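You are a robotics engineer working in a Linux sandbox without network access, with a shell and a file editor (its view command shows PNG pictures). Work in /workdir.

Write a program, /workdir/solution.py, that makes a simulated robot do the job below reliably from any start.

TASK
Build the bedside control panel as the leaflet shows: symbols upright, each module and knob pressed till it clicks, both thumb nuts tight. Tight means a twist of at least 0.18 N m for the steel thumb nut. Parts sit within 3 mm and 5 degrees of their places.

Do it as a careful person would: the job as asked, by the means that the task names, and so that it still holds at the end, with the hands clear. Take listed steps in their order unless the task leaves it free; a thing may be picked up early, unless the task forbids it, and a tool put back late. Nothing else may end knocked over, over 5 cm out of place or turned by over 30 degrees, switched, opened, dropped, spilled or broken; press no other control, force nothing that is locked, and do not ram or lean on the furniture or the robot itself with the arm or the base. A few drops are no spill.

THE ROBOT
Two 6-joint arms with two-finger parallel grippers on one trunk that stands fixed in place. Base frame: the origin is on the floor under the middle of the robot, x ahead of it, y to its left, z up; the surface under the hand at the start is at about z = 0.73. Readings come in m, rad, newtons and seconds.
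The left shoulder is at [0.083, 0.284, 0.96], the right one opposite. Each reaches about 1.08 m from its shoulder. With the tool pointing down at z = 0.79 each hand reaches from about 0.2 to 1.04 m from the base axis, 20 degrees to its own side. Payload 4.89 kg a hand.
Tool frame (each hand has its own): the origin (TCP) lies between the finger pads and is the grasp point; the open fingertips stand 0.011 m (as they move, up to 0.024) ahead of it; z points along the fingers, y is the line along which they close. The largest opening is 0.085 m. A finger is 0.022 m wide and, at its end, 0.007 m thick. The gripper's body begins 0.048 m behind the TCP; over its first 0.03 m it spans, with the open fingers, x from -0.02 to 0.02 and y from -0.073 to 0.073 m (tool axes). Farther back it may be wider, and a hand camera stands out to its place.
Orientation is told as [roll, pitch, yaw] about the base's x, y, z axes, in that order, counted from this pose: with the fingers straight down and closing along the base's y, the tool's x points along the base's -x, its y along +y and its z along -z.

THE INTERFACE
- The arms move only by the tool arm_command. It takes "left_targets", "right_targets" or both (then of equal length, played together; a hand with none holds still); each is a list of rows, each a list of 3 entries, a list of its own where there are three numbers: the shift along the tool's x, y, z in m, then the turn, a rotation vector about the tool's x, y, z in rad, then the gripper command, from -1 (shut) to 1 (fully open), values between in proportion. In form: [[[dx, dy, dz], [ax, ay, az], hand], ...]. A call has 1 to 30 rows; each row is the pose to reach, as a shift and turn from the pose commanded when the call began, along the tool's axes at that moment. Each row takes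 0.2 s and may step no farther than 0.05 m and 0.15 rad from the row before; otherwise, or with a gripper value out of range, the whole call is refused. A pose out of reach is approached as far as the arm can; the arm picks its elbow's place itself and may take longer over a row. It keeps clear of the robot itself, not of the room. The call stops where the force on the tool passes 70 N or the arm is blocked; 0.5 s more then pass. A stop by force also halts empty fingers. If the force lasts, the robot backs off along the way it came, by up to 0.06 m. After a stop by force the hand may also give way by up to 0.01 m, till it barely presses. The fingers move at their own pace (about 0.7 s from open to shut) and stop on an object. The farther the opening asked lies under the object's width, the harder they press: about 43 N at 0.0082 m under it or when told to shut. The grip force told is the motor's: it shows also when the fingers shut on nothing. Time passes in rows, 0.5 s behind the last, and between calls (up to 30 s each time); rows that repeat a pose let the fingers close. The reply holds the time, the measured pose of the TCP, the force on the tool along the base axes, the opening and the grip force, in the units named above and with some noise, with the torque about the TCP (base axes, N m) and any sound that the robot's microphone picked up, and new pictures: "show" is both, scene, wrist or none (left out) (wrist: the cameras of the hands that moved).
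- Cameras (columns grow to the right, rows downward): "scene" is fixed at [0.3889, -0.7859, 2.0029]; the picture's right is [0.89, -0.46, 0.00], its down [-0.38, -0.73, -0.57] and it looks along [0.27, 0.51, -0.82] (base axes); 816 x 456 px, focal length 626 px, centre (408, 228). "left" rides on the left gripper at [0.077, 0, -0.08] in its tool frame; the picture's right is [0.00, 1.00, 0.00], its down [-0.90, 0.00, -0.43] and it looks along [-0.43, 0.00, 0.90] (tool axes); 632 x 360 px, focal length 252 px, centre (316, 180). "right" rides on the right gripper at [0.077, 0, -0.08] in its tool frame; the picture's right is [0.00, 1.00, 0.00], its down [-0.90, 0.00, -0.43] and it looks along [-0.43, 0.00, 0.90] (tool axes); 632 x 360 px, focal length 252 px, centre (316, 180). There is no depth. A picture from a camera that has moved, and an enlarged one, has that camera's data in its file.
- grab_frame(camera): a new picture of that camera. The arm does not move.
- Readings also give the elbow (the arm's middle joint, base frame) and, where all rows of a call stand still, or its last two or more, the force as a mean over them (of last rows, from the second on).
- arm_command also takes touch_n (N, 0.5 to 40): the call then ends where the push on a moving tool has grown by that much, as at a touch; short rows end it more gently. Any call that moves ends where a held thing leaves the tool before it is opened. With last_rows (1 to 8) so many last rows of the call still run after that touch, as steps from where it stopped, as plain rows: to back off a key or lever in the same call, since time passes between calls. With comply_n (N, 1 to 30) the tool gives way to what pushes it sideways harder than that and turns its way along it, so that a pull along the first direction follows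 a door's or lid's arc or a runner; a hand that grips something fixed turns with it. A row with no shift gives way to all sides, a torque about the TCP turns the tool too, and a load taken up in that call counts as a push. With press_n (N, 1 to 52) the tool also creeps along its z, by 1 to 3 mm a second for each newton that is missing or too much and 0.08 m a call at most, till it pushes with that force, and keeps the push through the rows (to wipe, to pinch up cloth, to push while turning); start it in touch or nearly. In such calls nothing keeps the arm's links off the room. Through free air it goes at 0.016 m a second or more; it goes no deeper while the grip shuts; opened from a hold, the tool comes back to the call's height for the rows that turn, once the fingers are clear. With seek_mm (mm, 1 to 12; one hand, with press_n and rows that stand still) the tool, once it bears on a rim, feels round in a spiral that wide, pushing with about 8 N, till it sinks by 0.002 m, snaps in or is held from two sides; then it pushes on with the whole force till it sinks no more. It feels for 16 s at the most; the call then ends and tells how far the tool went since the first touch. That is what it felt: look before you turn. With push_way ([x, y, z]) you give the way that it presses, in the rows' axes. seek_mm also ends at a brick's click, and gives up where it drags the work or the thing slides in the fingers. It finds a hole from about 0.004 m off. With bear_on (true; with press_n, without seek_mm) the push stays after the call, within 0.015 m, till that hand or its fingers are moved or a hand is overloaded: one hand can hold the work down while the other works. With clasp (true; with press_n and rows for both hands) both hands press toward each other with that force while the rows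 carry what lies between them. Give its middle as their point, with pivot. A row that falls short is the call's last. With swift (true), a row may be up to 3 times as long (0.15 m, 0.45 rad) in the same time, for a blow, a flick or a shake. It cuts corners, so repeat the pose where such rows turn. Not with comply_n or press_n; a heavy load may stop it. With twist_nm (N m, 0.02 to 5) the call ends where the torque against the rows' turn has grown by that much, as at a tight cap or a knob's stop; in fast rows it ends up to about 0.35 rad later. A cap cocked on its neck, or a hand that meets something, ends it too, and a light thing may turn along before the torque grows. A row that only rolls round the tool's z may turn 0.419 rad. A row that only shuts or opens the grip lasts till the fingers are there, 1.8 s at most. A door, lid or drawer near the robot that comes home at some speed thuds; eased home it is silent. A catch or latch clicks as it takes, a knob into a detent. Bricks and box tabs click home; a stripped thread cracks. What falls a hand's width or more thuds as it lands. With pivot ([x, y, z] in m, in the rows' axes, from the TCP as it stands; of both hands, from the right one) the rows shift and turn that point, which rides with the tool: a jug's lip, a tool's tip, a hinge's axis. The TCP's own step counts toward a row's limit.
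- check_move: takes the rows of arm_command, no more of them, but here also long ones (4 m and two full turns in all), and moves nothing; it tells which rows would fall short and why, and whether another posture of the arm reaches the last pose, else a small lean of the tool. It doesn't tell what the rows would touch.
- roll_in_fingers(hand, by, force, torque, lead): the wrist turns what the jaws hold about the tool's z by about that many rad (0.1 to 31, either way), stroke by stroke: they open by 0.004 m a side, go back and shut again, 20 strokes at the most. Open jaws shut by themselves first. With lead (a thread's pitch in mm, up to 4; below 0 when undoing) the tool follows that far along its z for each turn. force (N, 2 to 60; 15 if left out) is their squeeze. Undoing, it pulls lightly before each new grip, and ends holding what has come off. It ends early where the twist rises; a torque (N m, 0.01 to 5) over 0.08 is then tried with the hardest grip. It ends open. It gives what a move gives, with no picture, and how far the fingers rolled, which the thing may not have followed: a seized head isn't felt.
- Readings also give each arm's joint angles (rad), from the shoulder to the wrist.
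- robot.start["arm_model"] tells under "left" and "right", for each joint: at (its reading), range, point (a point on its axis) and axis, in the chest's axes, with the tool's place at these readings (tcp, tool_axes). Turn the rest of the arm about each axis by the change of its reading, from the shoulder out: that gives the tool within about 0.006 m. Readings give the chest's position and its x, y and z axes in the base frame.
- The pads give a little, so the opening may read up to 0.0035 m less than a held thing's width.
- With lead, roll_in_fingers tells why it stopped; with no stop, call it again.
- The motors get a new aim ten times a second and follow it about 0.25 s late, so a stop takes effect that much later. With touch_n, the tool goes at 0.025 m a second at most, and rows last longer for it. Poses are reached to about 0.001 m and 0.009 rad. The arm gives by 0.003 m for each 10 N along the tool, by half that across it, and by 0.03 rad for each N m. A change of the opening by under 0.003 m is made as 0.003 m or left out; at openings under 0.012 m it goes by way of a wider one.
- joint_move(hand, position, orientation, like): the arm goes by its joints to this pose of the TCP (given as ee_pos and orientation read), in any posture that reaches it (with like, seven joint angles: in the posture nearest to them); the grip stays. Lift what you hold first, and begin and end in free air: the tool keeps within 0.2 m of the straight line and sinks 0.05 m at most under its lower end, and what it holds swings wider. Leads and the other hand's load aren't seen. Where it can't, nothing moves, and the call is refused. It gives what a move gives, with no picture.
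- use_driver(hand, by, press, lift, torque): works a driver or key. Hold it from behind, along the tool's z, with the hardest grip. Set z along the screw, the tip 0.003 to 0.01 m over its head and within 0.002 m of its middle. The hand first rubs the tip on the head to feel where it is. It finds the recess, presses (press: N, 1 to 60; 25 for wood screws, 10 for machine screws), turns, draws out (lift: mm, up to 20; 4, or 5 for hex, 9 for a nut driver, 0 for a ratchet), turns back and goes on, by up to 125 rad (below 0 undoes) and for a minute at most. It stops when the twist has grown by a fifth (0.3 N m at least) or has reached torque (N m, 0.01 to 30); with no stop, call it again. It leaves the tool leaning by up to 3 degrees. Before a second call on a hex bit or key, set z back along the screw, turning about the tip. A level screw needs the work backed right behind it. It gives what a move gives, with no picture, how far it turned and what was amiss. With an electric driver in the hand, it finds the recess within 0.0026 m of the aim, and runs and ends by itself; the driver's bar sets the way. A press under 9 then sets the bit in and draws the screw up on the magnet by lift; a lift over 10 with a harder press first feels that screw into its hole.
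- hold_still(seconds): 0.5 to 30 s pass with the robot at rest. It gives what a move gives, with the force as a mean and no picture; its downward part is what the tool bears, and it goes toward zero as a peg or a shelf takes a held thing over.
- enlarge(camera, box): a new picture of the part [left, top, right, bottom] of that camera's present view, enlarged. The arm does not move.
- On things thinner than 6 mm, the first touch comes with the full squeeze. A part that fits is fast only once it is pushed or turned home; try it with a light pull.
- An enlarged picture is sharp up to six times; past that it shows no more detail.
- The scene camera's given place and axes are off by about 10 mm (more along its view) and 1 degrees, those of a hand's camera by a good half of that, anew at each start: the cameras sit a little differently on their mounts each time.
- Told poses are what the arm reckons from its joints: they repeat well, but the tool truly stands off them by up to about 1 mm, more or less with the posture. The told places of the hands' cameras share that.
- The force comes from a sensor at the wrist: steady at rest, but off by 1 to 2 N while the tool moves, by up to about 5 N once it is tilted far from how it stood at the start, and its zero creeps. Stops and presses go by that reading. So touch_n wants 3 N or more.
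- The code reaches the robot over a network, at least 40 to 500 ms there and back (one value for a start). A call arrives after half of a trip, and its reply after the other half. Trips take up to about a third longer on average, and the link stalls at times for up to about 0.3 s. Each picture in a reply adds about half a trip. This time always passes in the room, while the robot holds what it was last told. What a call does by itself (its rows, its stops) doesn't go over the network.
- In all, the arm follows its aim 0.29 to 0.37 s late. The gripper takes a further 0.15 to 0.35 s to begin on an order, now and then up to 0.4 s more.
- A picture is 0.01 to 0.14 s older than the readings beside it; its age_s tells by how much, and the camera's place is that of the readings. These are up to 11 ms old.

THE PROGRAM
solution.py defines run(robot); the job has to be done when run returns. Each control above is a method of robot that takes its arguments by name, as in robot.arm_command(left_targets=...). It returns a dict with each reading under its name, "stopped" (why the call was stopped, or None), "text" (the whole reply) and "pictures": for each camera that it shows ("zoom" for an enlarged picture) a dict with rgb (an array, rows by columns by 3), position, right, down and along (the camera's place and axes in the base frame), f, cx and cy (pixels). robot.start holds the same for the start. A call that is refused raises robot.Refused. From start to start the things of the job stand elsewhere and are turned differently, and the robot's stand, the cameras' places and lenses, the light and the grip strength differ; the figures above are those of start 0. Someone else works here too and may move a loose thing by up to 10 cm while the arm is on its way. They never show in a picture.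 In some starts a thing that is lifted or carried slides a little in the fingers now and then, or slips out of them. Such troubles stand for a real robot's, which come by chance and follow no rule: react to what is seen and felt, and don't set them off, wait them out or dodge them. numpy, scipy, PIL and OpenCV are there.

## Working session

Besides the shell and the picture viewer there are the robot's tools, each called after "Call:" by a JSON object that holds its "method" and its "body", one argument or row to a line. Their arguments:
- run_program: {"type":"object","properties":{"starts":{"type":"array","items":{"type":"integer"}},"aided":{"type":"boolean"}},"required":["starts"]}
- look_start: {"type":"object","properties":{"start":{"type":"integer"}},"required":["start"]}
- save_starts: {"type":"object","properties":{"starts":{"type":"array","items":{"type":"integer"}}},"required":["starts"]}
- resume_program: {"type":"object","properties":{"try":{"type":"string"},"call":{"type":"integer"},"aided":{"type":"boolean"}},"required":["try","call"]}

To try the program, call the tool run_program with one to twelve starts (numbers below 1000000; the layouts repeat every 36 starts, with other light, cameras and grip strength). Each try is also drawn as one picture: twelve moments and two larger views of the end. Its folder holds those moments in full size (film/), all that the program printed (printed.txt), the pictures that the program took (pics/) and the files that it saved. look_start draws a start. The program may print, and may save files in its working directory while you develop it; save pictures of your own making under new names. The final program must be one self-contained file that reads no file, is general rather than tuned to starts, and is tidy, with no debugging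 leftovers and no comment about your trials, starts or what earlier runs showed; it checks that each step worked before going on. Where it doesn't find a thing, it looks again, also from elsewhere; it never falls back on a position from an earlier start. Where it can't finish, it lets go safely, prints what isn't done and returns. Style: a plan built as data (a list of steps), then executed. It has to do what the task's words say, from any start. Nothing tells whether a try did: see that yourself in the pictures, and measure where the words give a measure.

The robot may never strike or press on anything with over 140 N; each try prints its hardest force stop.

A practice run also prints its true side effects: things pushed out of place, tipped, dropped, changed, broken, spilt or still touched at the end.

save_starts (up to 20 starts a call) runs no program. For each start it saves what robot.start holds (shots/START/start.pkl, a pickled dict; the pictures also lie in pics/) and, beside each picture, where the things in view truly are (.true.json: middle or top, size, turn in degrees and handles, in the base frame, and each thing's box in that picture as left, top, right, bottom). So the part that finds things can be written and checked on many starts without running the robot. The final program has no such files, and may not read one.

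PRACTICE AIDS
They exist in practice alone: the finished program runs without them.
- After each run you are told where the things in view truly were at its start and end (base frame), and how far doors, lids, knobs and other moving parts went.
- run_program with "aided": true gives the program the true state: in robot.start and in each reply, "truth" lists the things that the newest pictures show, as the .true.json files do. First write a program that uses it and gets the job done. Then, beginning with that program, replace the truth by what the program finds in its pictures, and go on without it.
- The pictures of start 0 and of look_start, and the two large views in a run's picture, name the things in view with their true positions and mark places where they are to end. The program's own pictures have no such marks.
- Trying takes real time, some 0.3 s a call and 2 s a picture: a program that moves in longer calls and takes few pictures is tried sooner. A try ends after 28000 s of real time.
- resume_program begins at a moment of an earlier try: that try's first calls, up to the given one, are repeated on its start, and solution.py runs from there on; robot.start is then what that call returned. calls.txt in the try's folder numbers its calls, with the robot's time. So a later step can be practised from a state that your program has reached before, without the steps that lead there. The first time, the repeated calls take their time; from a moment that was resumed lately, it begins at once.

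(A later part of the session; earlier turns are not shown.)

```bash
cd /workdir; sed -n 1,520p src/main.py
```

```text
"""Builds the bedside control panel as its leaflet shows.

The hand cameras survey the table and are calibrated on the panel base. Every thing is found by
fitting its known edges to the pictures, and is measured again just before it is gripped and once
more in the hand. Lengths are in metres unless a comment says mm; poses are 4 x 4 matrices.
"""
import contextlib
import functools
import itertools
import math
from collections import namedtuple

import cv2
import numpy as np
from scipy.optimize import linear_sum_assignment

MM = 1e-3
DEG = math.pi / 180
X, Y, Z = np.eye(3)
HANDS = ('left', 'right')
TABLE_HEIGHT = 0.73  # about; measured on the base
TABLE_HALF = np.array([0.4, 0.575, 0])
TIGHT = 0.18  # N m, for a thumb nut


# ---------------------------------------------------------------- poses

def turn(vector):
    return cv2.Rodrigues(np.asarray(vector, float))[0]


def turn_vector(R):
    return cv2.Rodrigues(np.ascontiguousarray(R[:3, :3]))[0].ravel()


def pose(R=np.eye(3), at=(0, 0, 0)):
    T = np.eye(4)
    T[:3, :3], T[:3, 3] = R, at
    return T


def inverse(T):
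    return pose(T[:3, :3].T, -T[:3, :3].T @ T[:3, 3])


def carry(T, points):
    return np.asarray(points) @ T[:3, :3].T + T[:3, 3]


def shifted(T, by):
    return pose(T[:3, :3], T[:3, 3] + by)


def nudged(T, step, axes=np.eye(3)):
    """T after a shift (step[:3]) and a turn about its own origin (step[3:]), both told in `axes`."""
    return pose(turn(axes @ step[3:]) @ T[:3, :3], T[:3, 3] + axes @ step[:3])


def levelled(T, z):
    return pose(turn(math.atan2(T[1, 0], T[0, 0]) * Z), [*T[:2, 3], z])


def gap(A, B):
    """Distance and angle between two poses."""
    return np.linalg.norm(A[:3, 3] - B[:3, 3]), np.linalg.norm(turn_vector(A[:3, :3].T @ B[:3, :3]))


def unit(v):
    return v / np.maximum(np.linalg.norm(v, axis=-1, keepdims=True), 1e-12)


def apart(points, poses, distance):
    """Which points lie at least this far from all the poses, seen from above."""
    return np.all([np.linalg.norm(points[..., :2] - T[:2, 3], axis=-1) > distance for T in poses], 0)


def extents(x, y, z):
    """Tolerances along and about three axes, given in mm and degrees."""
    return np.array([x[0] * MM, y[0] * MM, z[0] * MM, x[1] * DEG, y[1] * DEG, z[1] * DEG])


# ---------------------------------------------------------------- shapes

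# A prism along z, in mm. Forms: box, disc, pit (only its rim shows), hole (goes right through),
# outline (edges without bulk) and bulk (bulk without edges).
Prism = namedtuple('Prism', 'form x y width length bottom top radius', defaults=(0,))
CORNERS = np.array(list(itertools.product((-1, 1), repeat=3)))


class Shape:
    """A thing's edges as points, each with the normals of its two faces, and its bulk as boxes."""

    def __init__(self, prisms, pitch=4):
        self.prisms, self.pitch = prisms, pitch
        edges, boxes = [], []
        for p in prisms:
            owner = -1
            if p.form in ('box', 'disc', 'bulk'):
                owner = len(boxes)
                boxes.append([[p.x, p.y, (p.bottom + p.top) / 2], [p.width / 2, p.length / 2, (p.top - p.bottom) / 2]])
            if p.form != 'bulk':
                edges += [(*edge, owner) for edge in self._edges(p)]
        points, self.face_a, self.face_b, radius, self.smooth, self.owner = map(np.array, zip(*edges))
        self.radius = radius[:, None] * MM
        self.core = points * MM - self.radius * (self.face_a + self.face_b)
        self.tangent = unit(np.cross(self.face_a, self.face_b))
        self.boxes = np.array(boxes).reshape(-1, 2, 3) * MM

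    def _edges(self, p):
        middle, half = np.array([p.x, p.y, 0]), np.array([p.width, p.length, 0]) / 2
        sides = [X, Y, -X, -Y]
        if p.form == 'disc':
            angles = np.linspace(0, 2 * math.pi, max(8, round(math.pi * p.width / self.pitch)), endpoint=False)
            rim = [(middle + n * p.width / 2, n) for n in (turn(a * Z) @ X for a in angles)]
        else:
            rim = []
            for n, t in zip(sides, np.roll(sides, 1, 0)):
                count = max(2, round(2 * abs(t @ half) / self.pitch))
                rim += [(middle + (n + t * s) * half, n) for s in np.linspace(-1, 1, count + 2)[1:-1]]
        hollow = p.form in ('pit', 'hole')
        for point, n in rim:
            yield point + p.top * Z, -n if hollow else n, Z, p.radius, False
            if p.form != 'pit' and p.top > p.bottom:
                yield point + p.bottom * Z, -n if hollow else n, -Z, p.radius, False
        if not hollow:
            is_disc = p.form == 'disc'
            for a, b in zip(sides, np.roll(sides, 1, 0)):
                for z in np.linspace(p.bottom, p.top, round((p.top - p.bottom) / self.pitch) + 2)[1:-1]:
                    yield middle + (a + b) * half + z * Z, a, b, p.width / 2 if is_disc else p.radius, is_disc

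    def edges_from(self, eye):
        """Points, tangents and weights of the edges that show from `eye`; outlines count double."""
        a = (self.face_a * (eye - self.core)).sum(1, keepdims=True)
        b = (self.face_b * (eye - self.core)).sum(1, keepdims=True)
        outline = (a > 0) != (b > 0)
        crease = (a > 0) & (b > 0) & ~self.smooth[:, None]
        out = np.where(outline, abs(b) * self.face_a + abs(a) * self.face_b, self.face_a + self.face_b)
        points = self.core + self.radius * unit(out)
        keep = np.flatnonzero(outline | crease)
        behind = pierced(points[keep], eye, self.boxes) & (self.owner[keep, None] != np.arange(len(self.boxes)))
        keep = keep[~behind.any(1)]
        return points[keep], self.tangent[keep], np.where(outline[keep, 0], 1.0, 0.5)

    def corners(self):
        """The eight corners of each box."""
        return self.boxes[:, :1] + CORNERS * self.boxes[:, 1:]

    def joined(self, other, at):
        x, y, z = np.asarray(at) / MM
        moved = [p._replace(x=p.x + x, y=p.y + y, bottom=p.bottom + z, top=p.top + z) for p in other.prisms]
        return Shape(self.prisms + moved, self.pitch)


def pierced(points, eye, boxes):
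    """Which of the boxes (middle, half size) stand between each point and the eye."""
    ray = (eye - points)[:, None]
    ray = np.where(abs(ray) < 1e-9, 1e-9, ray)
    middle, half = (boxes[:, 0] - points[:, None]) / ray, boxes[:, 1] / abs(ray)
    return np.maximum((middle - half).max(2), 0) + 1e-3 < np.minimum((middle + half).min(2), 1)


def skin(boxes, spacing):
    """Points all over the boxes' faces."""
    points = []
    for middle, half in boxes:
        lattice = np.array(list(itertools.product(*(np.linspace(-1, 1, int(2 * h / spacing) + 2) for h in half))))
        points.append(middle + half * lattice[abs(lattice).max(1) == 1])
    return np.vstack(points)


# ---------------------------------------------------------------- the kit

def module_shape(body, cap, shaft=False):
    prisms = [Prism('box', 0, 0, body, 42, -14, 0, 0.5), Prism('box', 0, 0, cap, 44, 0, 14, 1)]
    return Shape(prisms + [Prism('disc', 0, 0, 5, 5, 14, 23)] * shaft)


FRAME_TOP = 26
STUDS = (-120, 120)
WIDE_SEATS = [((i - 1.5) * 51, 34) for i in range(4)]
SWITCH_SEATS = [((i - 3.5) * 25.5, -34) for i in range(8)]

# Loose parts have their origin in their middle; base, plate and leaflet on their underside.
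SWITCH = module_shape(20, 22)
WIDE = module_shape(44, 48)
DIAL = module_shape(44, 48, shaft=True)
KNOB = Shape([Prism('disc', 0, 0, 25.5, 25.5, -8, 8, 1)], 3)
NUT = Shape([Prism('disc', 0, 0, 25.5, 25.5, -3.6, 7, 0.5), Prism('disc', 0, 0, 13, 13, -7, -3.6)], 3)
BASE = Shape([Prism('box', 0, 0, 270, 150, 3, FRAME_TOP)]
             + [Prism('outline', 0, 0, 211, 123, FRAME_TOP, FRAME_TOP)]
             + [Prism('pit', x, y, 45.2, 43.2, 12, FRAME_TOP) for x, y in WIDE_SEATS]
             + [Prism('pit', x, y, 21.2, 43.2, 12, FRAME_TOP) for x, y in SWITCH_SEATS]
             + [Prism('disc', x, 0, 6, 6, FRAME_TOP, 45) for x in STUDS], 8)
PLATE = Shape([Prism('outline', 0, 0, 270, 150, 0, 8), Prism('box', 0, 0, 124, 13, 8, 26, 1)]
              + [Prism('hole', 0, y, 205.4, 47.5, 0, 8) for y in (-34, 34)]
              + [Prism('bulk', 0, y, 269, w, 0.3, 7.7) for y, w in ((-66.4, 16.2), (0, 19.5), (66.4, 16.2))]
              + [Prism('bulk', x, 0, 31.3, 149, 0.3, 7.7) for x in (-118.85, 118.85)], 8)
TABLE = Shape([Prism('outline', 0, 0, *2 * TABLE_HALF[:2] / MM, 0, 0)], 15)
LEAFLET = Shape([Prism('outline', 0, 0, 200, 420, 0, 0)]
                + [Prism('bulk', 2 + 3.3 * k, 0, 206 - 6.6 * k, 430, 13 * k - 3, 13 * k + 10) for k in range(21)], 10)
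SHEET = Shape([Prism('outline', 0, 0, 297, 420, 0, 0)], 8)
SHEET_ON_LEAFLET = pose(turn(-61 * DEG * Y), (-0.028, 0, 0.130))


class Sort:
    """What like parts share (mm): half size, the fingertips' height on the part when it is fitted,
    how far above its seat it can first meet a rim, and the edges that give away a round part's underside."""

    def __init__(self, shape, half, tips, rim, underside=None):
        self.shape, self.half, self.tips, self.rim = shape, np.array(half) * MM, tips * MM, rim * MM
        self.underside = underside and Shape([underside], 1.5)
        self.round, self.module = half[0] == half[1], half[2] == 14
        self.skin = skin(shape.boxes, 12 * MM)

    def top(self, T):
        """Points round the upper half of a part."""
        points = carry(T, self.shape.core if self.round else CORNERS * self.half)
        return points[points[:, 2] > T[2, 3]]

    def rested(self, T, floor):
        return pose(T[:3, :3], [*T[:2, 3], floor - (self.shape.corners() @ T[2, :3]).min()])


SWITCHES, WIDES, DIALS = Sort(SWITCH, (11, 22, 14), 3, 14), Sort(WIDE, (24, 22, 14), 3, 14), Sort(DIAL, (24, 22, 14), 3, 14)
KNOBS = Sort(KNOB, (12.75, 12.75, 8), -4, 8, Prism('pit', 0, 0, 5.5, 5.5, 0, 8))
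NUTS = Sort(NUT, (12.75, 12.75, 7), -4.8, 11, Prism('pit', 0, 0, 13, 13, 0, 7))
PLATES = Sort(PLATE, (135, 6.5, 0), 15.5, 19)


class Kind:
    """A part by name: its colour as a share of the table's, and what is printed on its face.

    A stroke is (points in mm, width, ink), the symbol's top toward +y. Width 0 fills the polygon, and
    a word as width is written into the box between the points. Ink is 1 for light, -1 for dark.
    """
    DOTS_PER_MM = 8

    def __init__(self, name, sort, colour, strokes=(), turns=(0,), shiny=False):
        self.name, self.sort, self.colour, self.turns, self.shiny = name, sort, np.log(colour), turns, shiny
        self.ink = None
        if strokes:
            self.ink = np.zeros((48 * self.DOTS_PER_MM,) * 2, np.float32)
            for points, width, ink in strokes:
                self._draw(np.rint(self._dots(np.array(points, float))).astype(np.int32), width, ink)
            self.ink = cv2.GaussianBlur(self.ink, (0, 0), 0.7 * self.DOTS_PER_MM)

    def _dots(self, mm):
        return (mm * [1, -1] + 24) * self.DOTS_PER_MM

    def _draw(self, dots, width, ink):
        if isinstance(width, str):
            word = cv2.putText(np.zeros((60, 240), np.uint8), width, (8, 48), cv2.FONT_HERSHEY_SIMPLEX, 1.5, 1, 6)
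            x, y, w, h = cv2.boundingRect(word)
            (left, top), (right, bottom) = dots.min(0), dots.max(0)
            self.ink[top:bottom, left:right] = ink * cv2.resize(word[y:y + h, x:x + w].astype(float), (right - left, bottom - top))
        elif width:
            cv2.polylines(self.ink, [np.vstack([dots[:1], dots])], False, ink, round(width * self.DOTS_PER_MM))
        else:
            cv2.fillPoly(self.ink, [dots], ink)

    def ink_at(self, points):
        columns, rows = self._dots(points[:, :2] / MM).astype(int).T
        return self.ink[rows, columns]


def dial_dots(sizes, ink):
    return [([17.6 * (turn((210 - 30 * i) * DEG * Z) @ X)[:2]], size, ink) for i, size in enumerate(sizes)]


def rectangle(x, y, width, height, ink):
    return [(x + a * width / 2, y + b * height / 2) for a, b in ((-1, -1), (1, -1), (1, 1), (-1, 1))], 0, ink


BLACK = np.log([0.35, 0.35, 0.36])
READING = Kind('reading lamp switch', SWITCHES, (1.43, 1.40, 1.40), [
    ([(-2.8, 14.5), (2.8, 14.5), (5.7, 7.7), (-5.7, 7.7)], 0, -1), ([(0, 8), (0, 3)], 1.6, -1),
    rectangle(0, 2, 7.2, 1.5, -1), ([(-7.5, -12), (7.5, -8)], 'READ', -1)])
CEILING = Kind('ceiling light switch', SWITCHES, (0.87, 0.89, 0.93), [
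    rectangle(0, 13.2, 13, 1.6, 1), ([(-4.2, 12), (4.2, 12), (2.8, 8), (-2.8, 8)], 0, 1),
    *[([(3 * k, 6.2), (5 * k, 2)], 1.3, 1) for k in (-1, 0, 1)], ([(-7.5, -12), (7.5, -8)], 'ROOM', 1)])
MASTER = Kind('master switch', SWITCHES, (0.40, 0.40, 0.43), [
    ([(0, 7.3)], 12.4, 1), ([(0, 7.3)], 9.6, 0), ([(0, 10), (0, 14)], 5, 0), ([(0, 7.5), (0, 14.5)], 1.5, 1),
    ([(-7.5, -13), (7.5, -7.5)], 'ALL', 1)])
NIGHT = Kind('night light switch', SWITCHES, (0.42, 0.55, 0.84), [
    ([(0, 8)], 13, 1), ([(3.5, 10.5)], 11, 0), ([(-7.5, -12), (7.5, -8)], 'NIGHT', 1)])
PRIVACY = Kind('privacy switch', SWITCHES, (0.99, 0.38, 0.38), [
    ([(0, 8)], 13.3, 1), ([(0, 8)], 10.3, 0), rectangle(0, 8, 8, 2.4, 1), ([(-7.5, -12), (7.5, -8)], 'QUIET', 1)])
MAID = Kind('maid call switch', SWITCHES, (0.41, 0.71, 0.52), [
    ([(-5.5, 6.5), (-1.3, 2.7), (6.3, 13)], 2, 1), ([(-7.5, -13), (7.5, -7.5)], 'TIDY', 1)])
THERMOSTAT = Kind('thermostat module', DIALS, (1.31, 1.22, 1.07), [
    *dial_dots([2.9] * 9, -1), ([(-8, -19), (8, -15)], 'TEMP', -1)])
FAN = Kind('fan speed module', DIALS, (0.89, 0.90, 0.95), [
    *dial_dots(np.linspace(1.5, 4.2, 9), 1), ([(-6.5, -19.5), (6.5, -15)], 'FAN', 1)])
SOCKET = Kind('socket module', WIDES, (1.38, 1.35, 1.35), [
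    *[([(x, 0)], 5.3, -1) for x in (-9.5, 9.5)], *[rectangle(0, y, 4, 4, -0.4) for y in (-17, 17)]], turns=(0, 180))
CHARGER = Kind('charger module', WIDES, (0.35, 0.36, 0.38), [
    *[rectangle(0, y, *size) for y in (10.5, -1.5) for size in ((14.5, 6.5, 0.6), (12.5, 4.5, 0), (11, 2, 1))],
    ([(-6.5, -16.5), (6.5, -10)], '5 V', 1)])
GOLD_KNOB = Kind('thermostat knob', KNOBS, (1.15, 0.96, 0.51), turns=range(0, 360, 30), shiny=True)
BLACK_KNOB = Kind('fan speed knob', KNOBS, (0.34, 0.34, 0.35), turns=range(0, 360, 30))
THUMB_NUT = Kind('steel thumb nut', NUTS, (1.06, 1.06, 1.09), [([(0, 0)], 6.5, -1)], turns=range(0, 360, 30), shiny=True)
FACE_PLATE = Kind('face plate', PLATES, (1.3, 1.1, 0.5), turns=(0, 180))
STRAY = Kind('stray part', Sort(Shape([Prism('box', 0, 0, 50, 50, -25, 25)]), (25, 25, 25), 0, 0), (1, 1, 1))
SMALL_KINDS = (READING, CEILING, MASTER, NIGHT, PRIVACY, MAID, THERMOSTAT, FAN, SOCKET, CHARGER,
               GOLD_KNOB, BLACK_KNOB, THUMB_NUT)


# ---------------------------------------------------------------- the robot's body

DOWN = np.diag([-1.0, 1.0, -1.0])
UPPER_ARM, FOREARM, WRIST_OFFSET, WRIST_LINK, TOOL_LENGTH = 0.425, 0.392, 0.1333, 0.1, 0.242
MAX_OPENING = 0.085
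CAMERA_AT, CAMERA_LOOKS, CAMERA_TILT = np.array([0.077, 0, -0.08]), np.array([-0.4305, 0, 0.9025]), 25.5


def fingertip(opening):
    """How far the fingertips stand ahead of the TCP."""
    return math.sqrt(0.05715 ** 2 - (opening / 2 - 0.0049) ** 2) - 0.0325


def finger_boxes(opening):
    """The fingers in the tool frame, as (middle, half size)."""
    tip = fingertip(opening) / MM
    return np.array([[[0, side * (opening / 2 / MM + thick / 2), tip - (near + far) / 2], [wide, thick / 2, (far - near) / 2]]
                     for side in (-1, 1)
                     for wide, thick, near, far in ((11, 7.5, 0, 38), (11, 14, 7, 45), (14, 24, 33, 50), (20, 34, 42, 72))]) * MM


@functools.lru_cache(maxsize=None)
def hand_points(opening_mm):
    body = np.array([[[0, 0, -74], [22, 46, 26]], [[0, 0, -150], [39, 39, 50]],
                     [[-43, 0, -100], [15, 20, 22]], [[65, 0, -98], [36, 16, 20]]]) * MM
    fingers = finger_boxes(opening_mm * MM)
    return np.vstack([skin(fingers[[0, 1, 4, 5]], 6 * MM), skin(fingers[[2, 3, 6, 7]], 9 * MM), skin(body, 12 * MM)])


def lean_and_yaw(R):
    """A tool orientation as a lean (a level rotation vector) after a yaw."""
    axis = np.cross(-Z, R[:, 2])
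    lean = unit(axis) * math.atan2(np.linalg.norm(axis), -R[2, 2])
    level = turn(-lean) @ R @ DOWN
    return lean, math.atan2(level[1, 0], level[0, 0])


def glide(start, goal, long_way):
    """Close-set tool poses from start to goal; seen from above, the wrist goes straight."""
    (lean0, yaw0), (lean1, yaw1) = lean_and_yaw(start[:3, :3]), lean_and_yaw(goal[:3, :3])
    spin = math.remainder(yaw1 - yaw0, 2 * math.pi)
    spin -= math.copysign(2 * math.pi, spin) * long_way
    count = int(max(gap(start, goal)[0] / 0.012, (abs(spin) + np.linalg.norm(lean1 - lean0)) / 0.033)) + 2
    poses = []
    for f in np.linspace(0, 1, count)[1:]:
        R = turn(lean0 + f * (lean1 - lean0)) @ turn((yaw0 + f * spin) * Z) @ DOWN
        between = start + f * (goal - start)
        poses.append(pose(R, between[:3, 3] + TOOL_LENGTH * (R[:, 2] - between[:3, 2]) * [1, 1, 0]))
    return poses


# ---------------------------------------------------------------- pictures

class View:
    """A picture from a hand camera. `mount` is that camera's shared correction to its told pose;
    `screens` are the posed boxes that ride in front of it."""

    def __init__(self, picture, mount, screens):
        self.pixels = cv2.GaussianBlur(picture['rgb'].astype(np.float32), (0, 0), 0.7)
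        axes = np.column_stack([picture['right'], picture['down'], picture['along']])
        self.told = pose(turn(turn_vector(axes)), picture['position'])
        self.focal, self.centre = picture['f'], np.array([picture['cx'], picture['cy']]) - 0.5
        self.size = np.array(self.pixels.shape[1::-1])
        self.mount = mount
        self.screens = screens

    def camera(self, mount=None):
        return nudged(self.told, self.mount if mount is None else mount, self.told[:3, :3])

    def project(self, points, mount=None):
        local = carry(inverse(self.camera(mount)), points)
        return self.centre + self.focal * local[..., :2] / np.maximum(local[..., 2:], 1e-3)

    def sees(self, points, screens=()):
        """Which points are in the picture and behind neither the fingers nor other boxes."""
        at, eye = self.project(points), self.camera()[:3, 3]
        seen = ((at > 3) & (at < self.size - 4)).all(1)
        for T, boxes in [*self.screens, *screens]:
            seen[seen] = ~pierced(carry(inverse(T), points[seen]), carry(inverse(T), eye), boxes).any(1)
        return seen

    def sample(self, at):
        at = at.astype(np.float32)
        return cv2.remap(self.pixels, at[..., 0], at[..., 1], cv2.INTER_LINEAR, borderMode=cv2.BORDER_REPLICATE)

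    def laid_flat(self, corner, cell, size):
        """The picture as it falls on level cells from this corner on; rows run along x, columns along y."""
        camera = self.camera()
        lens = np.array([[self.focal, 0, self.centre[0]], [0, self.focal, self.centre[1]], [0, 0, 1]])
        plane = np.column_stack([Y * cell, X * cell, corner - camera[:3, 3]])
        return cv2.warpPerspective(self.pixels, lens @ camera[:3, :3].T @ plane, size,
                                   flags=cv2.INTER_LINEAR | cv2.WARP_INVERSE_MAP, borderMode=cv2.BORDER_REPLICATE)


class Edges:
    """A shape's edge points in one view, and the picture's contrast across each of them."""
    FAINT = 4.0

    def __init__(self, view, shape, T, screens=()):
        points, tangents, weights = shape.edges_from(carry(inverse(T), view.camera()[:3, 3]))
        seen = view.sees(carry(T, points), screens)
        self.view, self.T, self.points, self.weights = view, T, points[seen], weights[seen]
        self.at = view.project(carry(T, self.points))
        self.normals = unit(view.project(carry(T, self.points + 1e-4 * tangents[seen])) - self.at) @ [[0, 1], [-1, 0]]

    def offsets(self, T, mount=None):
        """How far the edges move across themselves, in pixels, with the shape at T."""
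        return ((self.view.project(carry(T, self.points), mount) - self.at) * self.normals).sum(1)

    def rates(self, axes):
        return np.column_stack([self.offsets(nudged(self.T, step, axes)) for step in np.eye(6) * 1e-5]) / 1e-5

    def contrast(self, reach):
        """Contrast at half-pixel steps from -reach to reach (a whole number of pixels)."""
        steps = np.arange(-2 * reach - 1, 2 * reach + 2) / 2
        line = self.view.sample(self.at[:, None] + steps[:, None] * self.normals[:, None])
        line = np.sqrt(line + 8) * 24  # the dark is less grainy, so small steps count for more there
        return np.sqrt(((line[:, 2:] - line[:, :-2]) ** 2).mean(2))

    def nearest(self, reach):
        """Offset of the clearest edge near each point, and how clear it is, from 0 to 1."""
        contrast = self.contrast(reach)
        before, here, after = contrast[:, :-2], contrast[:, 1:-1], contrast[:, 2:]
        steps = np.arange(1 - 2 * reach, 2 * reach) / 2
        peaks = np.where((here > before) & (here >= after), here, 0)
        best = (np.sqrt(peaks) * np.exp(-(steps / reach) ** 2)).argmax(1)
        before, here, after, peak = (a[np.arange(len(best)), best] for a in (before, here, after, peaks))
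        fine = (before - after) / np.minimum(before - 2 * here + after, -1e-6) / 4
        return steps[best] + np.clip(fine, -0.25, 0.25), peak ** 2 / (peak ** 2 + self.FAINT ** 2)


def edges_in(views, shape, T, screens):
    return [e for e in (Edges(view, shape, T, screens) for view in views) if len(e.points) >= 8]


def search(shape, T, views, span, axes=np.eye(3), screens=()):
    """Tries ever finer grids of poses within `span` (three or four of its six entries) for the best edge match."""
    free = np.flatnonzero(span)
    grid = np.array(list(itertools.product(np.linspace(-1, 1, 9), repeat=len(free))))
    for scale in (1, 0.35, 0.12):
        steps, score = grid * span[free] * scale, -0.03 * (grid ** 2).sum(1)
        found = edges_in(views, shape, T, screens)
        for e in found:
            rates = e.rates(axes)[:, free]
            moves = rates @ steps.T
            reach = int(abs(moves).max()) + 2
            contrast = e.contrast(reach)
            match = contrast / (contrast + 2 * Edges.FAINT)
            cell = max(1, int(np.median(abs(rates) @ span[free]) * scale / 3))
            match = cv2.blur(cv2.dilate(match, np.ones((1, cell | 1))), (cell | 1, 1))
            hits = np.take_along_axis(match, np.rint(2 * (moves + reach)).astype(int), 1)
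            score += e.weights @ hits / sum(f.weights.sum() for f in found)
        step = np.zeros(6)
        step[free] = steps[score.argmax()]
        T = nudged(T, step, axes)
    return T


def robust_step(rates, offsets, weights, moved, spread):
    """The step that best removes the offsets, outliers aside, while keeping moved + step near zero."""
    step = np.zeros(len(moved))
    for _ in range(3):
        trust = 2 * weights / (1 + ((offsets - rates @ step) / spread) ** 2)
        step = np.linalg.solve(rates.T * trust @ rates + np.eye(len(moved)), rates.T @ (trust * offsets) - moved)
    return step


def settle(shape, T, views, give, axes=np.eye(3), screens=()):
    """Fits the pose to the nearest edges, held to T by `give`. Returns it and its support, from 0 to 1."""
    start, moved, support = T, np.zeros(6), 0.0
    for reach in (3, 2, 2):
        found = edges_in(views, shape, T, screens)
        if not found:
            return start, 0.0
        offsets, clear = np.hstack([e.nearest(reach) for e in found])
        weights = np.concatenate([e.weights for e in found])
        support = np.average(clear * (abs(offsets) < 1.2), weights=weights)
        moved += robust_step(np.vstack([e.rates(axes) for e in found]) * give, offsets, weights * clear, moved, reach / 3)
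        T = nudged(start, moved * give, axes)
    return T, support


def align(shape, T, views, span, slack=0.0, axes=np.eye(3), screens=()):
    return settle(shape, search(shape, T, views, span, axes, screens), views, span + slack, axes, screens)


def pin_down(shape, T, view):
    """Fits a big shape in a single view, whose camera may sit well off its told place."""
    ray = unit(T[:3, 3] - view.told[:3, 3])
    fits = [align(shape, shifted(T, ray * depth * MM), [view], extents((20, 0), (20, 0), (0, 4)), extents((0, 1), (0, 1), (5, 0)))
            for depth in range(-40, 41, 4)]
    return max(fits, key=lambda fit: fit[1])


def calibrate(shape, T, close, far):
    """Fits the views' shared camera mount together with the shape's pose; returns that pose and its support."""
    pinned = [(view, own) for view in close for own, support in [pin_down(shape, T, view)] if support > 0.7]
    if len(pinned) < 3:
        return T, 0.0
    mount = close[0].mount
    give = np.r_[extents((50, 0.02), (50, 0.02), (5, 10)), extents((3, 0.4), (3, 0.4), (8, 0.4))]
    found = [Edges(view, shape, own) for view, own in pinned]
    for spread, reach, views in ((20, 2, []), (6, 2, []), (2, 2, []), (1, 2, []), (0.7, 2, close), (1.5, 4, close + far),
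                                 (1, 3, close + far), (0.7, 2, close + far), (0.5, 2, close + far)):
        found = edges_in(views, shape, T, ()) or found
        offsets, clear = np.hstack([e.nearest(reach) for e in found])

        def model(x):
            return np.concatenate([e.offsets(nudged(T, x[:6]), mount + x[6:]) for e in found])

        now = model(np.zeros(12))
        rates = np.column_stack([model(x) - now for x in np.diag(give) / 1000]) * 1000
        step = give * robust_step(rates, offsets - now, clear, np.r_[np.zeros(6), mount] / give, spread)
```

```bash
cd /workdir; sed -n 520,1040p src/main.py
```

```text
        step = give * robust_step(rates, offsets - now, clear, np.r_[np.zeros(6), mount] / give, spread)
        T, mount[:] = nudged(T, step[:6]), mount + step[6:]
    return settle(shape, T, close, give[:6])


# ---------------------------------------------------------------- finding things

SEEN = 0.55  # the support from which a part counts as seen


class Grid:
    """Square cells over a part of the table; rows run along x, columns along y."""

    def __init__(self, low, high, cell):
        self.low, self.cell = np.array(low[:2], float), cell
        self.shape = tuple(np.ceil((np.array(high[:2]) - self.low) / cell).astype(int))

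    def index(self, points):
        return np.rint((points[..., :2] - self.low) / self.cell).astype(int)

    def place(self, index):
        return self.low + self.cell * np.asarray(index)

    def outline(self, points):
        """The points' convex outline, as OpenCV draws it."""
        return cv2.convexHull(self.index(points)[:, ::-1].astype(np.int32))

    def points(self, z, every=1):
        flat = self.place(np.stack(np.mgrid[:self.shape[0]:every, :self.shape[1]:every], -1))
        return np.dstack([flat, np.full(flat.shape[:2], z)])


def edge_field(views, grid, z):
    """The views' edges laid onto the level plane z, where those at that height agree, as doubled directions."""
    field, total = np.zeros((*grid.shape, 2), np.float32), np.zeros(grid.shape, np.float32)
    coarse = grid.points(z, 4)
    for view in views:
        camera = view.camera()
        weight = (camera[2, 3] - z) ** 2 / ((coarse - camera[:3, 3]) ** 2).sum(2) ** 2
        usable = weight > 0.05 * weight.max()
        usable[usable] = view.sees(coarse[usable])
        weight = cv2.erode((weight * usable).astype(np.float32), None)
        if not weight.any():
            continue
        left, top, width, height = cv2.boundingRect((weight > 0).astype(np.uint8))
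        window = np.s_[4 * top:4 * (top + height), 4 * left:4 * (left + width)]
        size = total[window].shape[::-1]
        weight = cv2.resize(weight[top:top + height, left:left + width], size)
        flat = cv2.GaussianBlur(view.laid_flat(coarse[top, left], grid.cell, size), (0, 0), 0.6)
        dx, dy = cv2.Sobel(flat, -1, 0, 1, scale=1 / 8), cv2.Sobel(flat, -1, 1, 0, scale=1 / 8)
        xx, yy, xy = (np.einsum('ijk,ijk->ij', a, b) / 3 for a, b in ((dx, dx), (dy, dy), (dx, dy)))
        field[window] += np.dstack([xx - yy, 2 * xy]) * (weight / (xx + yy + Edges.FAINT ** 2))[..., None]
        total[window] += weight
    return cv2.GaussianBlur(field / np.maximum(total, 0.1)[..., None], (0, 0), 0.7)


class Scan:
    """How well the top edges of a shape that rests at `rest` match the views, cell by cell, at the best yaw."""

    def __init__(self, shape, rest, yaws, views, grid):
        self.shape, self.rest, self.grid = shape, rest, grid
        R = rest[:3, :3]
        points, tangents, _ = shape.edges_from(R.T @ [0.01, 0.02, 50])
        points, tangents = points @ R.T, tangents @ R.T
        alike = (abs(points[:, 2, None] - points[:, 2]) < 2 * MM) & (abs(tangents[:, 2]) < 0.5)
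        top = alike[np.where(alike.sum(1) > 0.6 * alike.sum(1).max(), points[:, 2], -1).argmax()]
        points, tangents = points[top], tangents[top]
        field = cv2.split(edge_field(views, grid, rest[2, 3] + points[:, 2].mean()))
        half = int(np.linalg.norm(points[:, :2], axis=1).max() / grid.cell) + 2
        self.score, self.yaw = np.zeros(grid.shape, np.float32), np.zeros(grid.shape, np.float32)
        along_x = abs(tangents[:, 0]) > abs(tangents[:, 1])

        def match(points, tangents, yaw):
            cells = tuple(np.rint(points @ turn(yaw * Z).T / grid.cell).astype(int).T[:2] + half)
            doubled = 2 * (np.arctan2(tangents[:, 1], tangents[:, 0]) + yaw)
            total = 0
            for channel, weights in zip(field, (-np.cos(doubled), -np.sin(doubled))):
                kernel = np.zeros((2 * half + 1,) * 2, np.float32)
                np.add.at(kernel, cells, weights / len(points))
                total = total + cv2.filter2D(channel, -1, kernel, borderType=cv2.BORDER_CONSTANT)
            return np.maximum(total, 0)

        for yaw in np.radians(yaws):
            score = np.sqrt(match(points[along_x], tangents[along_x], yaw) * match(points[~along_x], tangents[~along_x], yaw))
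            self.yaw[score > self.score] = yaw
            self.score = np.maximum(self.score, score)

    def best(self, allowed=True):
        """The best score among the allowed cells, and the pose that has it."""
        score = self.score * allowed
        peak = np.unravel_index(score.argmax(), score.shape)
        return score[peak], pose(turn(self.yaw[peak] * Z) @ self.rest[:3, :3], [*self.grid.place(peak), self.rest[2, 3]])


def nearest_views(views, T, count=4):
    """The views that show this place best: from near, not at a glancing angle, and with little of its surroundings cut off."""
    around = T[:3, 3] + CORNERS * [0.03, 0.03, 0.012]

    def blur(view):
        ray = view.told[:3, 3] - T[:3, 3]
        return np.linalg.norm(ray) / view.focal / min(unit(ray)[2], 0.7) * (3 - 2 * view.sees(around).mean())

    return sorted((view for view in views if view.sees(T[None, :3, 3])[0]), key=blur)[:count]


def table_colour(view, T, floor):
    ring = np.array([[*(T[:2, 3] + r * (turn(a * DEG * Z) @ X)[:2]), floor] for a in range(0, 360, 10) for r in (0.04, 0.05, 0.07)])
    ring = ring[view.sees(ring)]
    if len(ring) < 8:
        return None
    colours = view.sample(view.project(ring)[None])[0] + 1
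    level = colours.sum(1)
    return colours[abs(level / np.sort(level)[len(level) * 2 // 3] - 1) < 0.12].mean(0)


def top_colours(sort, T, views, tables):
    """For each uppermost face: whether it is a module's black body, and its colour against the table's."""
    up = np.rint(T[2, :3])
    boxes = sort.shape.boxes[:1 + sort.module]
    levels = boxes[:, 0] @ up + boxes[:, 1] @ abs(up)
    spread = np.array(list(itertools.product(np.linspace(-0.7, 0.7, 6), repeat=3))) * (1 - abs(up)) + up
    found = []
    for i in np.flatnonzero(levels > levels.max() - 2 * MM):
        points = carry(T, boxes[i, 0] + np.unique(spread, axis=0) * boxes[i, 1])
        seen = [(v, table, points[v.sees(points)]) for v, table in zip(views, tables) if table is not None]
        colours = [np.median(v.sample(v.project(p)[None])[0] + 1, 0) / table for v, table, p in seen if len(p) > 5]
        if colours:
            found.append((i < len(boxes) - 1, np.median(np.log(colours), 0)))
    return found


def colour_misfit(seen, expected, shiny):
    off = seen - expected
    return math.hypot(off.mean() / (0.25 if shiny else 0.12), np.linalg.norm(off - off.mean()) / 0.06)


def print_match(kind, T, views):
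    """How well the part's face shows this kind's print, from -1 to 1; None if no view shows the face."""
    half = kind.sort.half
    reach = half[0] * 0.68 if kind.sort.round else half[0] - 2 * MM
    x, y = np.mgrid[-reach:reach:0.6 * MM, -20 * MM:20 * MM:0.6 * MM].reshape(2, -1)
    wanted = abs(y) < reach if kind.sort.round else np.hypot(x, y) > (12 * MM if kind.sort is DIALS else -1)
    face = np.column_stack([x, y, np.full(len(x), half[2])])[wanted]
    points = carry(T, face)
    sharpness = [v.focal * (T[:3, 2] @ ray) / (ray @ ray) for v in views for ray in [v.told[:3, 3] - points[0]]]
    for i in np.argsort(sharpness)[::-1]:
        seen = views[i].sees(points)
        if sharpness[i] > 400 and seen.mean() > 0.7 and T[:3, 2] @ unit(views[i].told[:3, 3] - points[0]) > 0.35:
            both = np.array([views[i].sample(views[i].project(points[seen])[None])[0].mean(1), kind.ink_at(face[seen])])
            upper = face[seen, 1] > 0
            for part in (upper, ~upper) if kind.sort is SWITCHES else (upper | ~upper,):  # a rocker's halves are lit unlike
                both[:, part] -= both[:, part].mean(1, keepdims=True)
            return float(unit(both[0]) @ unit(both[1]))
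    return None


class Part:
    """A loose part: where it lies, and how badly each kind that it could be fits its looks."""
    FLIPS = [np.diag([*signs, 1.0]) for signs in ((1, 1, 1), (-1, -1, 1), (1, -1, -1), (-1, 1, -1))]

    def __init__(self, kind, T):
        self.kind, self.T, self.support = kind, T, 1.0
        self.misfit, self.last_read = {kind: 0.0}, {}

    @property
    def sort(self):
        return self.kind.sort

    @property
    def shape(self):
        return self.kind.sort.shape

    def rested(self, floor):
        """Its pose on a table of this height. The face plate keeps its own, as it may be propped on something."""
        return self.T if self.kind is FACE_PLATE else self.sort.rested(self.T, floor)

    def read(self, views, floor):
        """Decides from colours, print and outline what the part is and which way round it lies."""
        kinds = [k for k in SMALL_KINDS if k.sort.half[0] == self.sort.half[0]]
        tables = [table_colour(v, self.T, floor) for v in views]
        give = extents((2, 0.1), (2, 0.1), (0.3, 0.1 if self.sort.round and abs(self.T[2, 2]) > 0.5 else 4))
        readings = []
        for sort, flip in itertools.product(dict.fromkeys(k.sort for k in kinds), self.FLIPS):
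            if sort.round and flip[0, 0] < 0:
                continue
            T = sort.rested(self.T @ flip, floor)
            if sort.round or len(views) == 1:
                T = search(sort.shape, T, views, extents((2.5, 0), (2.5, 0), (0, 0)) * (1 if sort.round else 2))
            T, support = settle(sort.shape, T, views, give)
            would_topple = abs(T[2, :3]).max() < 0.97 and not (sort is DIALS and T[2, 2] < 0)
            face_down = T[2, 2] < -0.5
            doubt = 0.3 * (flip is not self.FLIPS[0]) + 1.5 * face_down + 20 * would_topple
            if sort.round and face_down:
                doubt += 15 * max(0.4 - settle(sort.underside, T @ self.FLIPS[2], views, give / 4)[1], -0.3)
            colours = top_colours(sort, T, views, tables)
            for kind in (k for k in kinds if k.sort is sort):
                shown = T @ self.FLIPS[2] if sort is NUTS and face_down else T  # a nut's hole goes right through
                match = print_match(kind, shown, views) if kind.ink is not None else None
                misfit = sum(colour_misfit(c, BLACK if is_body else kind.colour, kind.shiny) for is_body, c in colours)
                misfit += 15 * (1 - support) + (0 if match is None else 10 * (0.3 - match))
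                readings.append((misfit + doubt, kind, T, support))
        self.last_read = {reading[1]: reading for reading in sorted(readings, key=lambda reading: -reading[0])}
        self.misfit = {kind: reading[0] for kind, reading in self.last_read.items()}
        self.take_for(min(kinds, key=self.misfit.get))

    def take_for(self, kind):
        """Settles on this kind, and on the pose that fitted it best in the last reading."""
        _, self.kind, self.T, self.support = self.last_read[kind]


# The ways in which parts come to rest: a kind that stands for its like, its tilt, and the yaws to try.
LYING, ON_END = turn(-90 * DEG * Y), turn(90 * DEG * X)
RESTS = [(MASTER, LYING, 180), (MASTER, np.eye(3), 180), (MASTER, ON_END, 180), (SOCKET, np.eye(3), 180),
         (SOCKET, LYING, 180), (SOCKET, ON_END, 180), (BLACK_KNOB, np.eye(3), 1)]


# Rests without a level face for a scan to find: round parts on their rims, and a dial on its shaft and one edge.
ODD_RESTS = [(BLACK_KNOB, LYING, 180), (THUMB_NUT, LYING, 360),
             (FAN, turn(155.5 * DEG * X), 360), (FAN, turn(157.5 * DEG * Y), 360)]


def odd_guesses(T, views, floor):
    """The best first guesses at a part that lies near T in one of the odd rests."""
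    fits = [(kind, *align(kind.sort.shape, kind.sort.rested(pose(turn(yaw * DEG * Z) @ R, T[:3, 3]), floor), views[:2],
                          extents((10, 0), (10, 0), (0, 15))))
            for kind, R, yaws in ODD_RESTS for yaw in range(0, yaws, 30)]
    return [(kind, T, 8) for kind, T, _ in sorted(fits, key=lambda fit: -fit[2])[:4]]


def best_reading(guesses, views, floor):
    """The part that fits best, starting from guesses (kind, pose, degrees of yaw to try); None if none fits."""
    parts = []
    for kind, T, spin in guesses:
        T, support = align(kind.sort.shape, T, views, extents((3, 0), (3, 0), (0, spin)))
        if support > 0.45:
            parts.append(Part(kind, T))
            parts[-1].read(views, floor)
    on_rim = lambda part: part.sort.round and abs(part.T[2, 2]) < 0.5  # few edges show, and they fit many things
    parts = [part for part in parts if part.support > SEEN + 0.12 * on_rim(part) and part.misfit[part.kind] < 14]
    return min(parts, key=lambda part: part.misfit[part.kind], default=None)


def find_parts(views, grid, allowed, floor, thorough):
    """The small parts that the views show on the allowed cells."""
    scans = [Scan(kind.sort.shape, kind.sort.rested(pose(R), floor), range(0, yaws, 10), views, grid) for kind, R, yaws in RESTS]
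    allowed, parts = allowed.astype(np.uint8), []
    for _ in range(100):
        score, T = max((scan.best(allowed) for scan in scans), key=lambda found: found[0])
        if score < (0.2 if thorough else 0.28):
            break
        centre = tuple(int(i) for i in grid.index(T[:3, 3])[::-1])
        around = cv2.circle(np.zeros_like(allowed), centre, int(16 * MM / grid.cell), 1, -1) & allowed
        near = nearest_views(views, T)
        guesses = [(kind, at, 8 * (yaws > 1)) for scan, (kind, _, yaws) in zip(scans, RESTS)
                   for rival, at in [scan.best(around)] if rival > 0.55 * score]
        part = best_reading(guesses, near, floor)
        if thorough and (not part or part.misfit[part.kind] > 4):
            part = best_reading(guesses + odd_guesses(T, near, floor), near, floor)
        parts += [part] if part else []
        if part and part.misfit[part.kind] < 6:  # around a poorer reading the search goes on
            cv2.fillConvexPoly(allowed, grid.outline(carry(part.T, CORNERS * (part.sort.half + 14 * MM))), 0)
        cv2.circle(allowed, centre, int(8 * MM / grid.cell), 0, -1)
    kept = []
    for part in sorted(parts, key=lambda part: part.misfit[part.kind] - 20 * part.support):
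        if all((abs(carry(inverse(other.T), part.T[:3, 3])) > other.sort.half + 10 * MM).any() for other in kept):
            kept.append(part)
    return kept


def fit_propped(shape, T, views):
    """Fits a long flat shape that may lie tilted either way, starting from a rough level pose."""
    for scale in (1, 1, 0.4):
        for span in (extents((0, 20), (20, 0), (20, 5)), extents((20, 0), (0, 10), (20, 5))):
            T = search(shape, T, views, scale * span, T[:3, :3])
        T, support = settle(shape, T, views, extents((3, 2), (3, 2), (3, 2)))
    return T, support


def find_round_stray(views, grid, allowed, floor):
    """Points on top of a nut or knob that lies, flat or on its rim, on something higher than the table; or None."""
    ring = np.array([turn(angle * DEG * Z) @ [radius * MM, 0, 7.5 * MM] for angle in range(0, 360, 15) for radius in (6, 8, 10)])
    fits = []
    for height, sort in itertools.product(range(24, 66, 4), (NUTS, KNOBS)):
        rest, disc = pose(at=Z * (floor + height * MM)), sort.shape.prisms[0]
        _, T = Scan(sort.shape, rest, [0], views, grid).best(allowed)
        T, support = align(sort.shape, T, views, extents((3, 0), (3, 0), (4, 0)), extents((0, 8), (0, 8), (0, 0)))
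        pattern = np.median([np.log(view.sample(view.project(carry(T, ring))[None])[0] + 20).std(0).mean() for view in views])
        fits.append((support - pattern, sort.top(T)))
        profile = Shape([Prism('box', 0, 0, disc.top - disc.bottom, disc.width, 0, 4)], 3)
        _, T = Scan(profile, rest, range(0, 180, 10), views, grid).best(allowed)
        T, support = align(sort.shape, T @ pose(LYING), views, extents((4, 0), (4, 0), (6, 15)))
        fits.append((support - 0.2, sort.top(T)))
    score, top = max(fits, key=lambda fit: fit[0])
    return top if score > 0.62 else None


def agreement(views, grid, z):
    """How well the patterns of the views agree on the level plane z, from 0 to 1; it takes three views."""
    coarse, size = grid.points(z, 6), grid.shape[::-1]
    total = squares = count = 0
    for view in views:
        seen = view.sees(coarse.reshape(-1, 3)).reshape(coarse.shape[:2])
        seen = cv2.resize(cv2.erode(seen.astype(np.float32), None), size)
        flat = np.sqrt(view.laid_flat(coarse[0, 0], grid.cell, size) + 8) * 24
        flat -= cv2.GaussianBlur(flat, (0, 0), 2)
        flat *= (seen / np.sqrt(cv2.GaussianBlur((flat ** 2).sum(2), (0, 0), 2.5) + Edges.FAINT ** 2))[..., None]
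        total, squares, count = total + flat, squares + (flat ** 2).sum(2), count + seen
    return cv2.GaussianBlur((total ** 2).sum(2) - squares, (0, 0), 2.5) / np.maximum(count * (count - 1), 6)


def find_stray(views, grid, known, floor):
    """Points on the biggest thing of a part's size that stands above the `known` heights; None if there is none."""
    levels = floor + np.arange(-4, 92, 2) * MM
    scores = np.array([agreement(views, grid, z) for z in levels])
    best, points = scores.max(0), grid.points(0) + levels[scores.argmax(0), None] * Z
    odd = (best > 0.5) & (points[..., 2] > floor + known + 3 * MM)
    doubts = 0
    for view in views:  # a real point hides what lies behind it
        eye, rays = view.camera()[:3, 3], points[odd] - view.camera()[:3, 3]
        behind = eye + rays * ((levels[:, None] - eye[2]) / rays[:, 2])[..., None]
        rows, columns = np.moveaxis(np.clip(grid.index(behind), 0, np.array(grid.shape) - 1), -1, 0)
        rivals = scores[np.arange(len(levels))[:, None], rows, columns] * (abs(levels[:, None] - points[odd][:, 2]) > 9 * MM)
        doubts += rivals.max(0, initial=0) > best[odd] - 0.05
    odd[odd] = doubts < 2
    count, labels = cv2.connectedComponents(cv2.dilate(odd.astype(np.uint8), np.ones((11, 11))))
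    for blob in sorted((points[odd & (labels == i)] for i in range(1, count)), key=len, reverse=True):
        blob = blob[abs(blob[:, 2] - np.median(blob[:, 2])) < 16 * MM]
        if len(blob) > 100 and 12 * MM < min(cv2.minAreaRect(blob[:, :2].astype(np.float32))[1]) < 65 * MM:
            return blob
    return None


# ---------------------------------------------------------------- the arms

class Trouble(Exception):
    """Something went otherwise than planned; things `near` that point may have moved."""

    def __init__(self, what, near=None):
        super().__init__(what)
        self.near = None if near is None else np.array(near[:3, 3])


class Stuck(Exception):
    """The work cannot go on."""


Posture = namedtuple('Posture', 'stretch roll bulk')


class Arm:
    """One arm: its readings, its reach, and its moves and pictures."""
    MAX_STRETCH, MAX_ROLL = 0.808, 2.95
    # The room that a wrist joint takes; most of it downward, where the forearm ends.
    JOINT = 0.06 * np.vstack([np.eye(3), np.diag([-1, -1, -1.4]), unit(CORNERS), CORNERS[::2] * [0.45, 0.45, 1.3]])

    def __init__(self, robot, side, room):
        self.robot, self.side, self.room = robot, side, room
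        self.sign = 1 if side == 'right' else -1
        self.root = np.add(robot.start['chest position'], robot.start['arm_model'][side]['point'][0])
        self.rest = pose(DOWN, (0.45, -0.37 * self.sign, 1.0))
        self.mount, self.floor, self.opening = np.zeros(6), TABLE_HEIGHT, MAX_OPENING
        self.load, self.load_pose, self.load_width = None, None, None
        self.balked = []  # poses that it failed to reach in the present step
        self.whole = robot.start['pictures'].get(side)  # the last picture that was not enlarged
        self._note(robot.start)

    def _note(self, reply):
        roll, pitch, yaw = reply[self.side + '_orientation']
        self.T = pose(turn(yaw * Z) @ turn(pitch * Y) @ turn(roll * X) @ DOWN, reply[self.side + '_ee_pos'])
        self.width, self.twist = reply[self.side + '_width'], reply[self.side + '_torque'][2]
        self.weight = -reply[self.side + '_ft_force'][2]
        self.stopped = reply.get('stopped')
        self.clicked = any(sound in str(reply.get('heard')) for sound in ('snap', 'click'))

    def posture(self, T):
        """The arm with its tool at T, or None where that is out of reach."""
        along = T[:3, 2]
        wrist = T[:3, 3] - TOOL_LENGTH * along - self.root
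        radius = math.hypot(wrist[0], wrist[1])
        if radius < 0.2:
            return None
        pan = math.atan2(wrist[1], wrist[0]) - self.sign * math.asin(WRIST_OFFSET / radius)
        ahead, aside = np.array([math.cos(pan), math.sin(pan), 0]), np.array([-math.sin(pan), math.cos(pan), 0])
        link = unit(np.cross(along, aside))
        knee = wrist - WRIST_LINK * link
        stretch = math.hypot(knee @ ahead, knee[2])
        roll = self.sign * math.atan2(np.cross(T[:3, 0], link) @ along, -link @ T[:3, 0])
        if not 0.24 < stretch < self.MAX_STRETCH or abs(roll) > self.MAX_ROLL or abs(pan) > 1.05 or abs(along @ aside) > 0.9:
            return None
        forearm_end = knee - self.sign * WRIST_OFFSET * aside
        joints = np.array([wrist, (wrist + knee) / 2, knee, (knee + forearm_end) / 2, forearm_end]) + self.root
        if joints[:, 0].min() < 0.16:  # the wrist would meet the trunk
            return None
        return Posture(stretch, roll, (joints[:, None] + self.JOINT).reshape(-1, 3))

    def points(self, opening=None):
        """The hand and its load, in the tool frame."""
        hand = hand_points(round((self.load_width if self.load else opening or self.opening) / MM))
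        return np.vstack([hand, carry(self.load_pose, self.load.sort.skin)]) if self.load else hand

    def aloft(self, T, points=None):
        """T, raised until hand and load clear all the low things on the table."""
        lowest = ((self.points() if points is None else points) @ T[2, :3]).min() + T[2, 3]
        return shifted(T, Z * max(0, self.floor + self.room.travel_height() - lowest))

    def command(self, rows, **options):
        grip = float(np.clip(2 * self.opening / MAX_OPENING - 1, -1, 1))
        rows = [[[float(v) for v in shift], [float(v) for v in spin], grip] for shift, spin in rows]
        start = self.T[:3, 3]
        try:
            self._note(self.robot.arm_command(**{self.side + '_targets': rows}, **options))
        except self.robot.Refused as refusal:
            raise Trouble(f'a move was refused ({refusal})')
        if self.load and self.width < self.load_width - 4 * MM:
            name, self.load, back = self.load.kind.name, None, start - self.T[:3, 3]  # the stop comes late
            raise Trouble(f'the {name} slipped out of the fingers', shifted(self.T, unit(back) * min(np.linalg.norm(back), 0.08)))

    def row(self, T):
        relative = inverse(self.T) @ T
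        return relative[:3, 3], turn_vector(relative)

    def follow(self, poses, repeats=3):
        """Moves through close-set poses in free air, as fast as the rows allow."""
        poses = list(poses)
        goal = poses[-1]
        while poses:
            rows, last = [], (np.zeros(3), np.zeros(3))
            while poses and len(rows) < 28 and np.linalg.norm(last[1]) < 2.8:
                row = self.row(poses.pop(0))
                while poses:
                    farther = self.row(poses[0])
                    if np.linalg.norm(farther[0] - last[0]) > 0.048 or np.linalg.norm(farther[1] - last[1]) > 0.145:
                        break
                    row, _ = farther, poses.pop(0)
                rows.append(last := row)
            self.command(rows + [last] * (not poses))
            if self.stopped:
                self.balk(self.T, f'was stopped ({self.stopped})')
        distance, angle = gap(self.T, goal)
        if repeats and 6 * MM < distance < 0.04:  # a push leaves the arm's aim behind its pose
            self.follow(glide(self.T, goal, False), repeats - 1)
        elif distance > 0.015 or angle > 0.08:
            self.balk(goal, 'fell short')

    def balk(self, T, how):
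        self.balked.append(T)
        raise Trouble(f'the {self.side} arm {how}', self.T if self.stopped else None)

    def go(self, T):
        self.follow(glide(self.T, T, False))

    def lift(self):
        """Straight up to the travelling height."""
        above = self.aloft(self.T)
        if above[2, 3] > self.T[2, 3] + 3 * MM:
            self.go(above)

    def lower(self, T, touch):
        """Sideways to above T, then down to it unless it touches before; returns how far above T it ends."""
        drop = max(self.T[2, 3] - T[2, 3], MM)
        distance, angle = gap(self.T, shifted(T, Z * drop))
        if distance > 0.025 or angle > 0.1:
            self.go(shifted(T, Z * drop))
        slow = min(drop, 10 * MM)
        heights = [*np.linspace(drop, slow, min(18, int((drop - slow) / 0.005) + 1)), *np.linspace(slow, 0, 8)[1:], 0]
        self.command([self.row(shifted(T, Z * h)) for h in heights], touch_n=touch)
        if 'blocked' in str(self.stopped):
            self.balk(self.T, 'was blocked')
        return self.T[2, 3] - T[2, 3]

    def press(self, force, seek=None):
        """Pushes straight down; tells whether something clicked."""
        options = {'seek_mm': seek} if seek else {}
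        self.command([(np.zeros(3), np.zeros(3))] * (3 if seek else 10), press_n=force,
                     push_way=(-self.T[2, :3]).tolist(), **options)
        return self.clicked

    def set_opening(self, opening):
        self.opening = opening
        self.command([(np.zeros(3), np.zeros(3))])

    def let_go(self):
        part, self.load = self.load, None
        part.T = self.T @ self.load_pose
        self.set_opening(self.load_width + 8 * MM)
        return part

    def look(self, at=None, zoom=1):
        """A new picture, if asked enlarged around a point."""
        if zoom == 1:
            picture = self.whole = self.robot.grab_frame(camera=self.side)['pictures'][self.side]
        else:
            size = np.array(self.whole['rgb'].shape[1::-1])
            ray = carry(inverse(self.T), at) - CAMERA_AT
            pixel = size / 2 + self.whole['f'] * np.array([ray[1], ray @ np.cross(CAMERA_LOOKS, Y)]) / (ray @ CAMERA_LOOKS)
            corner = np.clip(pixel - size / zoom / 2, 0, size - size / zoom)
            picture = self.robot.enlarge(camera=self.side, box=[*corner.tolist(), *(corner + size / zoom).tolist()])['pictures']['zoom']
        return View(picture, self.mount, [(self.T, finger_boxes(max(self.width, 0)) + [[0], [1.5 * MM]])])

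    def load_screen(self):
        return [(self.T @ self.load_pose, self.load.shape.boxes + [[0], [1.5 * MM]])] if self.load else []


# ---------------------------------------------------------------- the room

class Room:
    """What is known to stand on the table."""

    def __init__(self):
        self.floor = TABLE_HEIGHT
        self.table = self.leaflet = self.base = None
        self.panel = BASE
        self.loose, self.fitted = [], []

    def seat(self, step, yaw=0):
        return self.base @ pose(turn(yaw * DEG * Z), step.seat)

    def fit(self, step):
        self.fitted.append(step)
        if step.kind.sort.module:
            self.panel = self.panel.joined(step.kind.sort.shape, step.seat)
```

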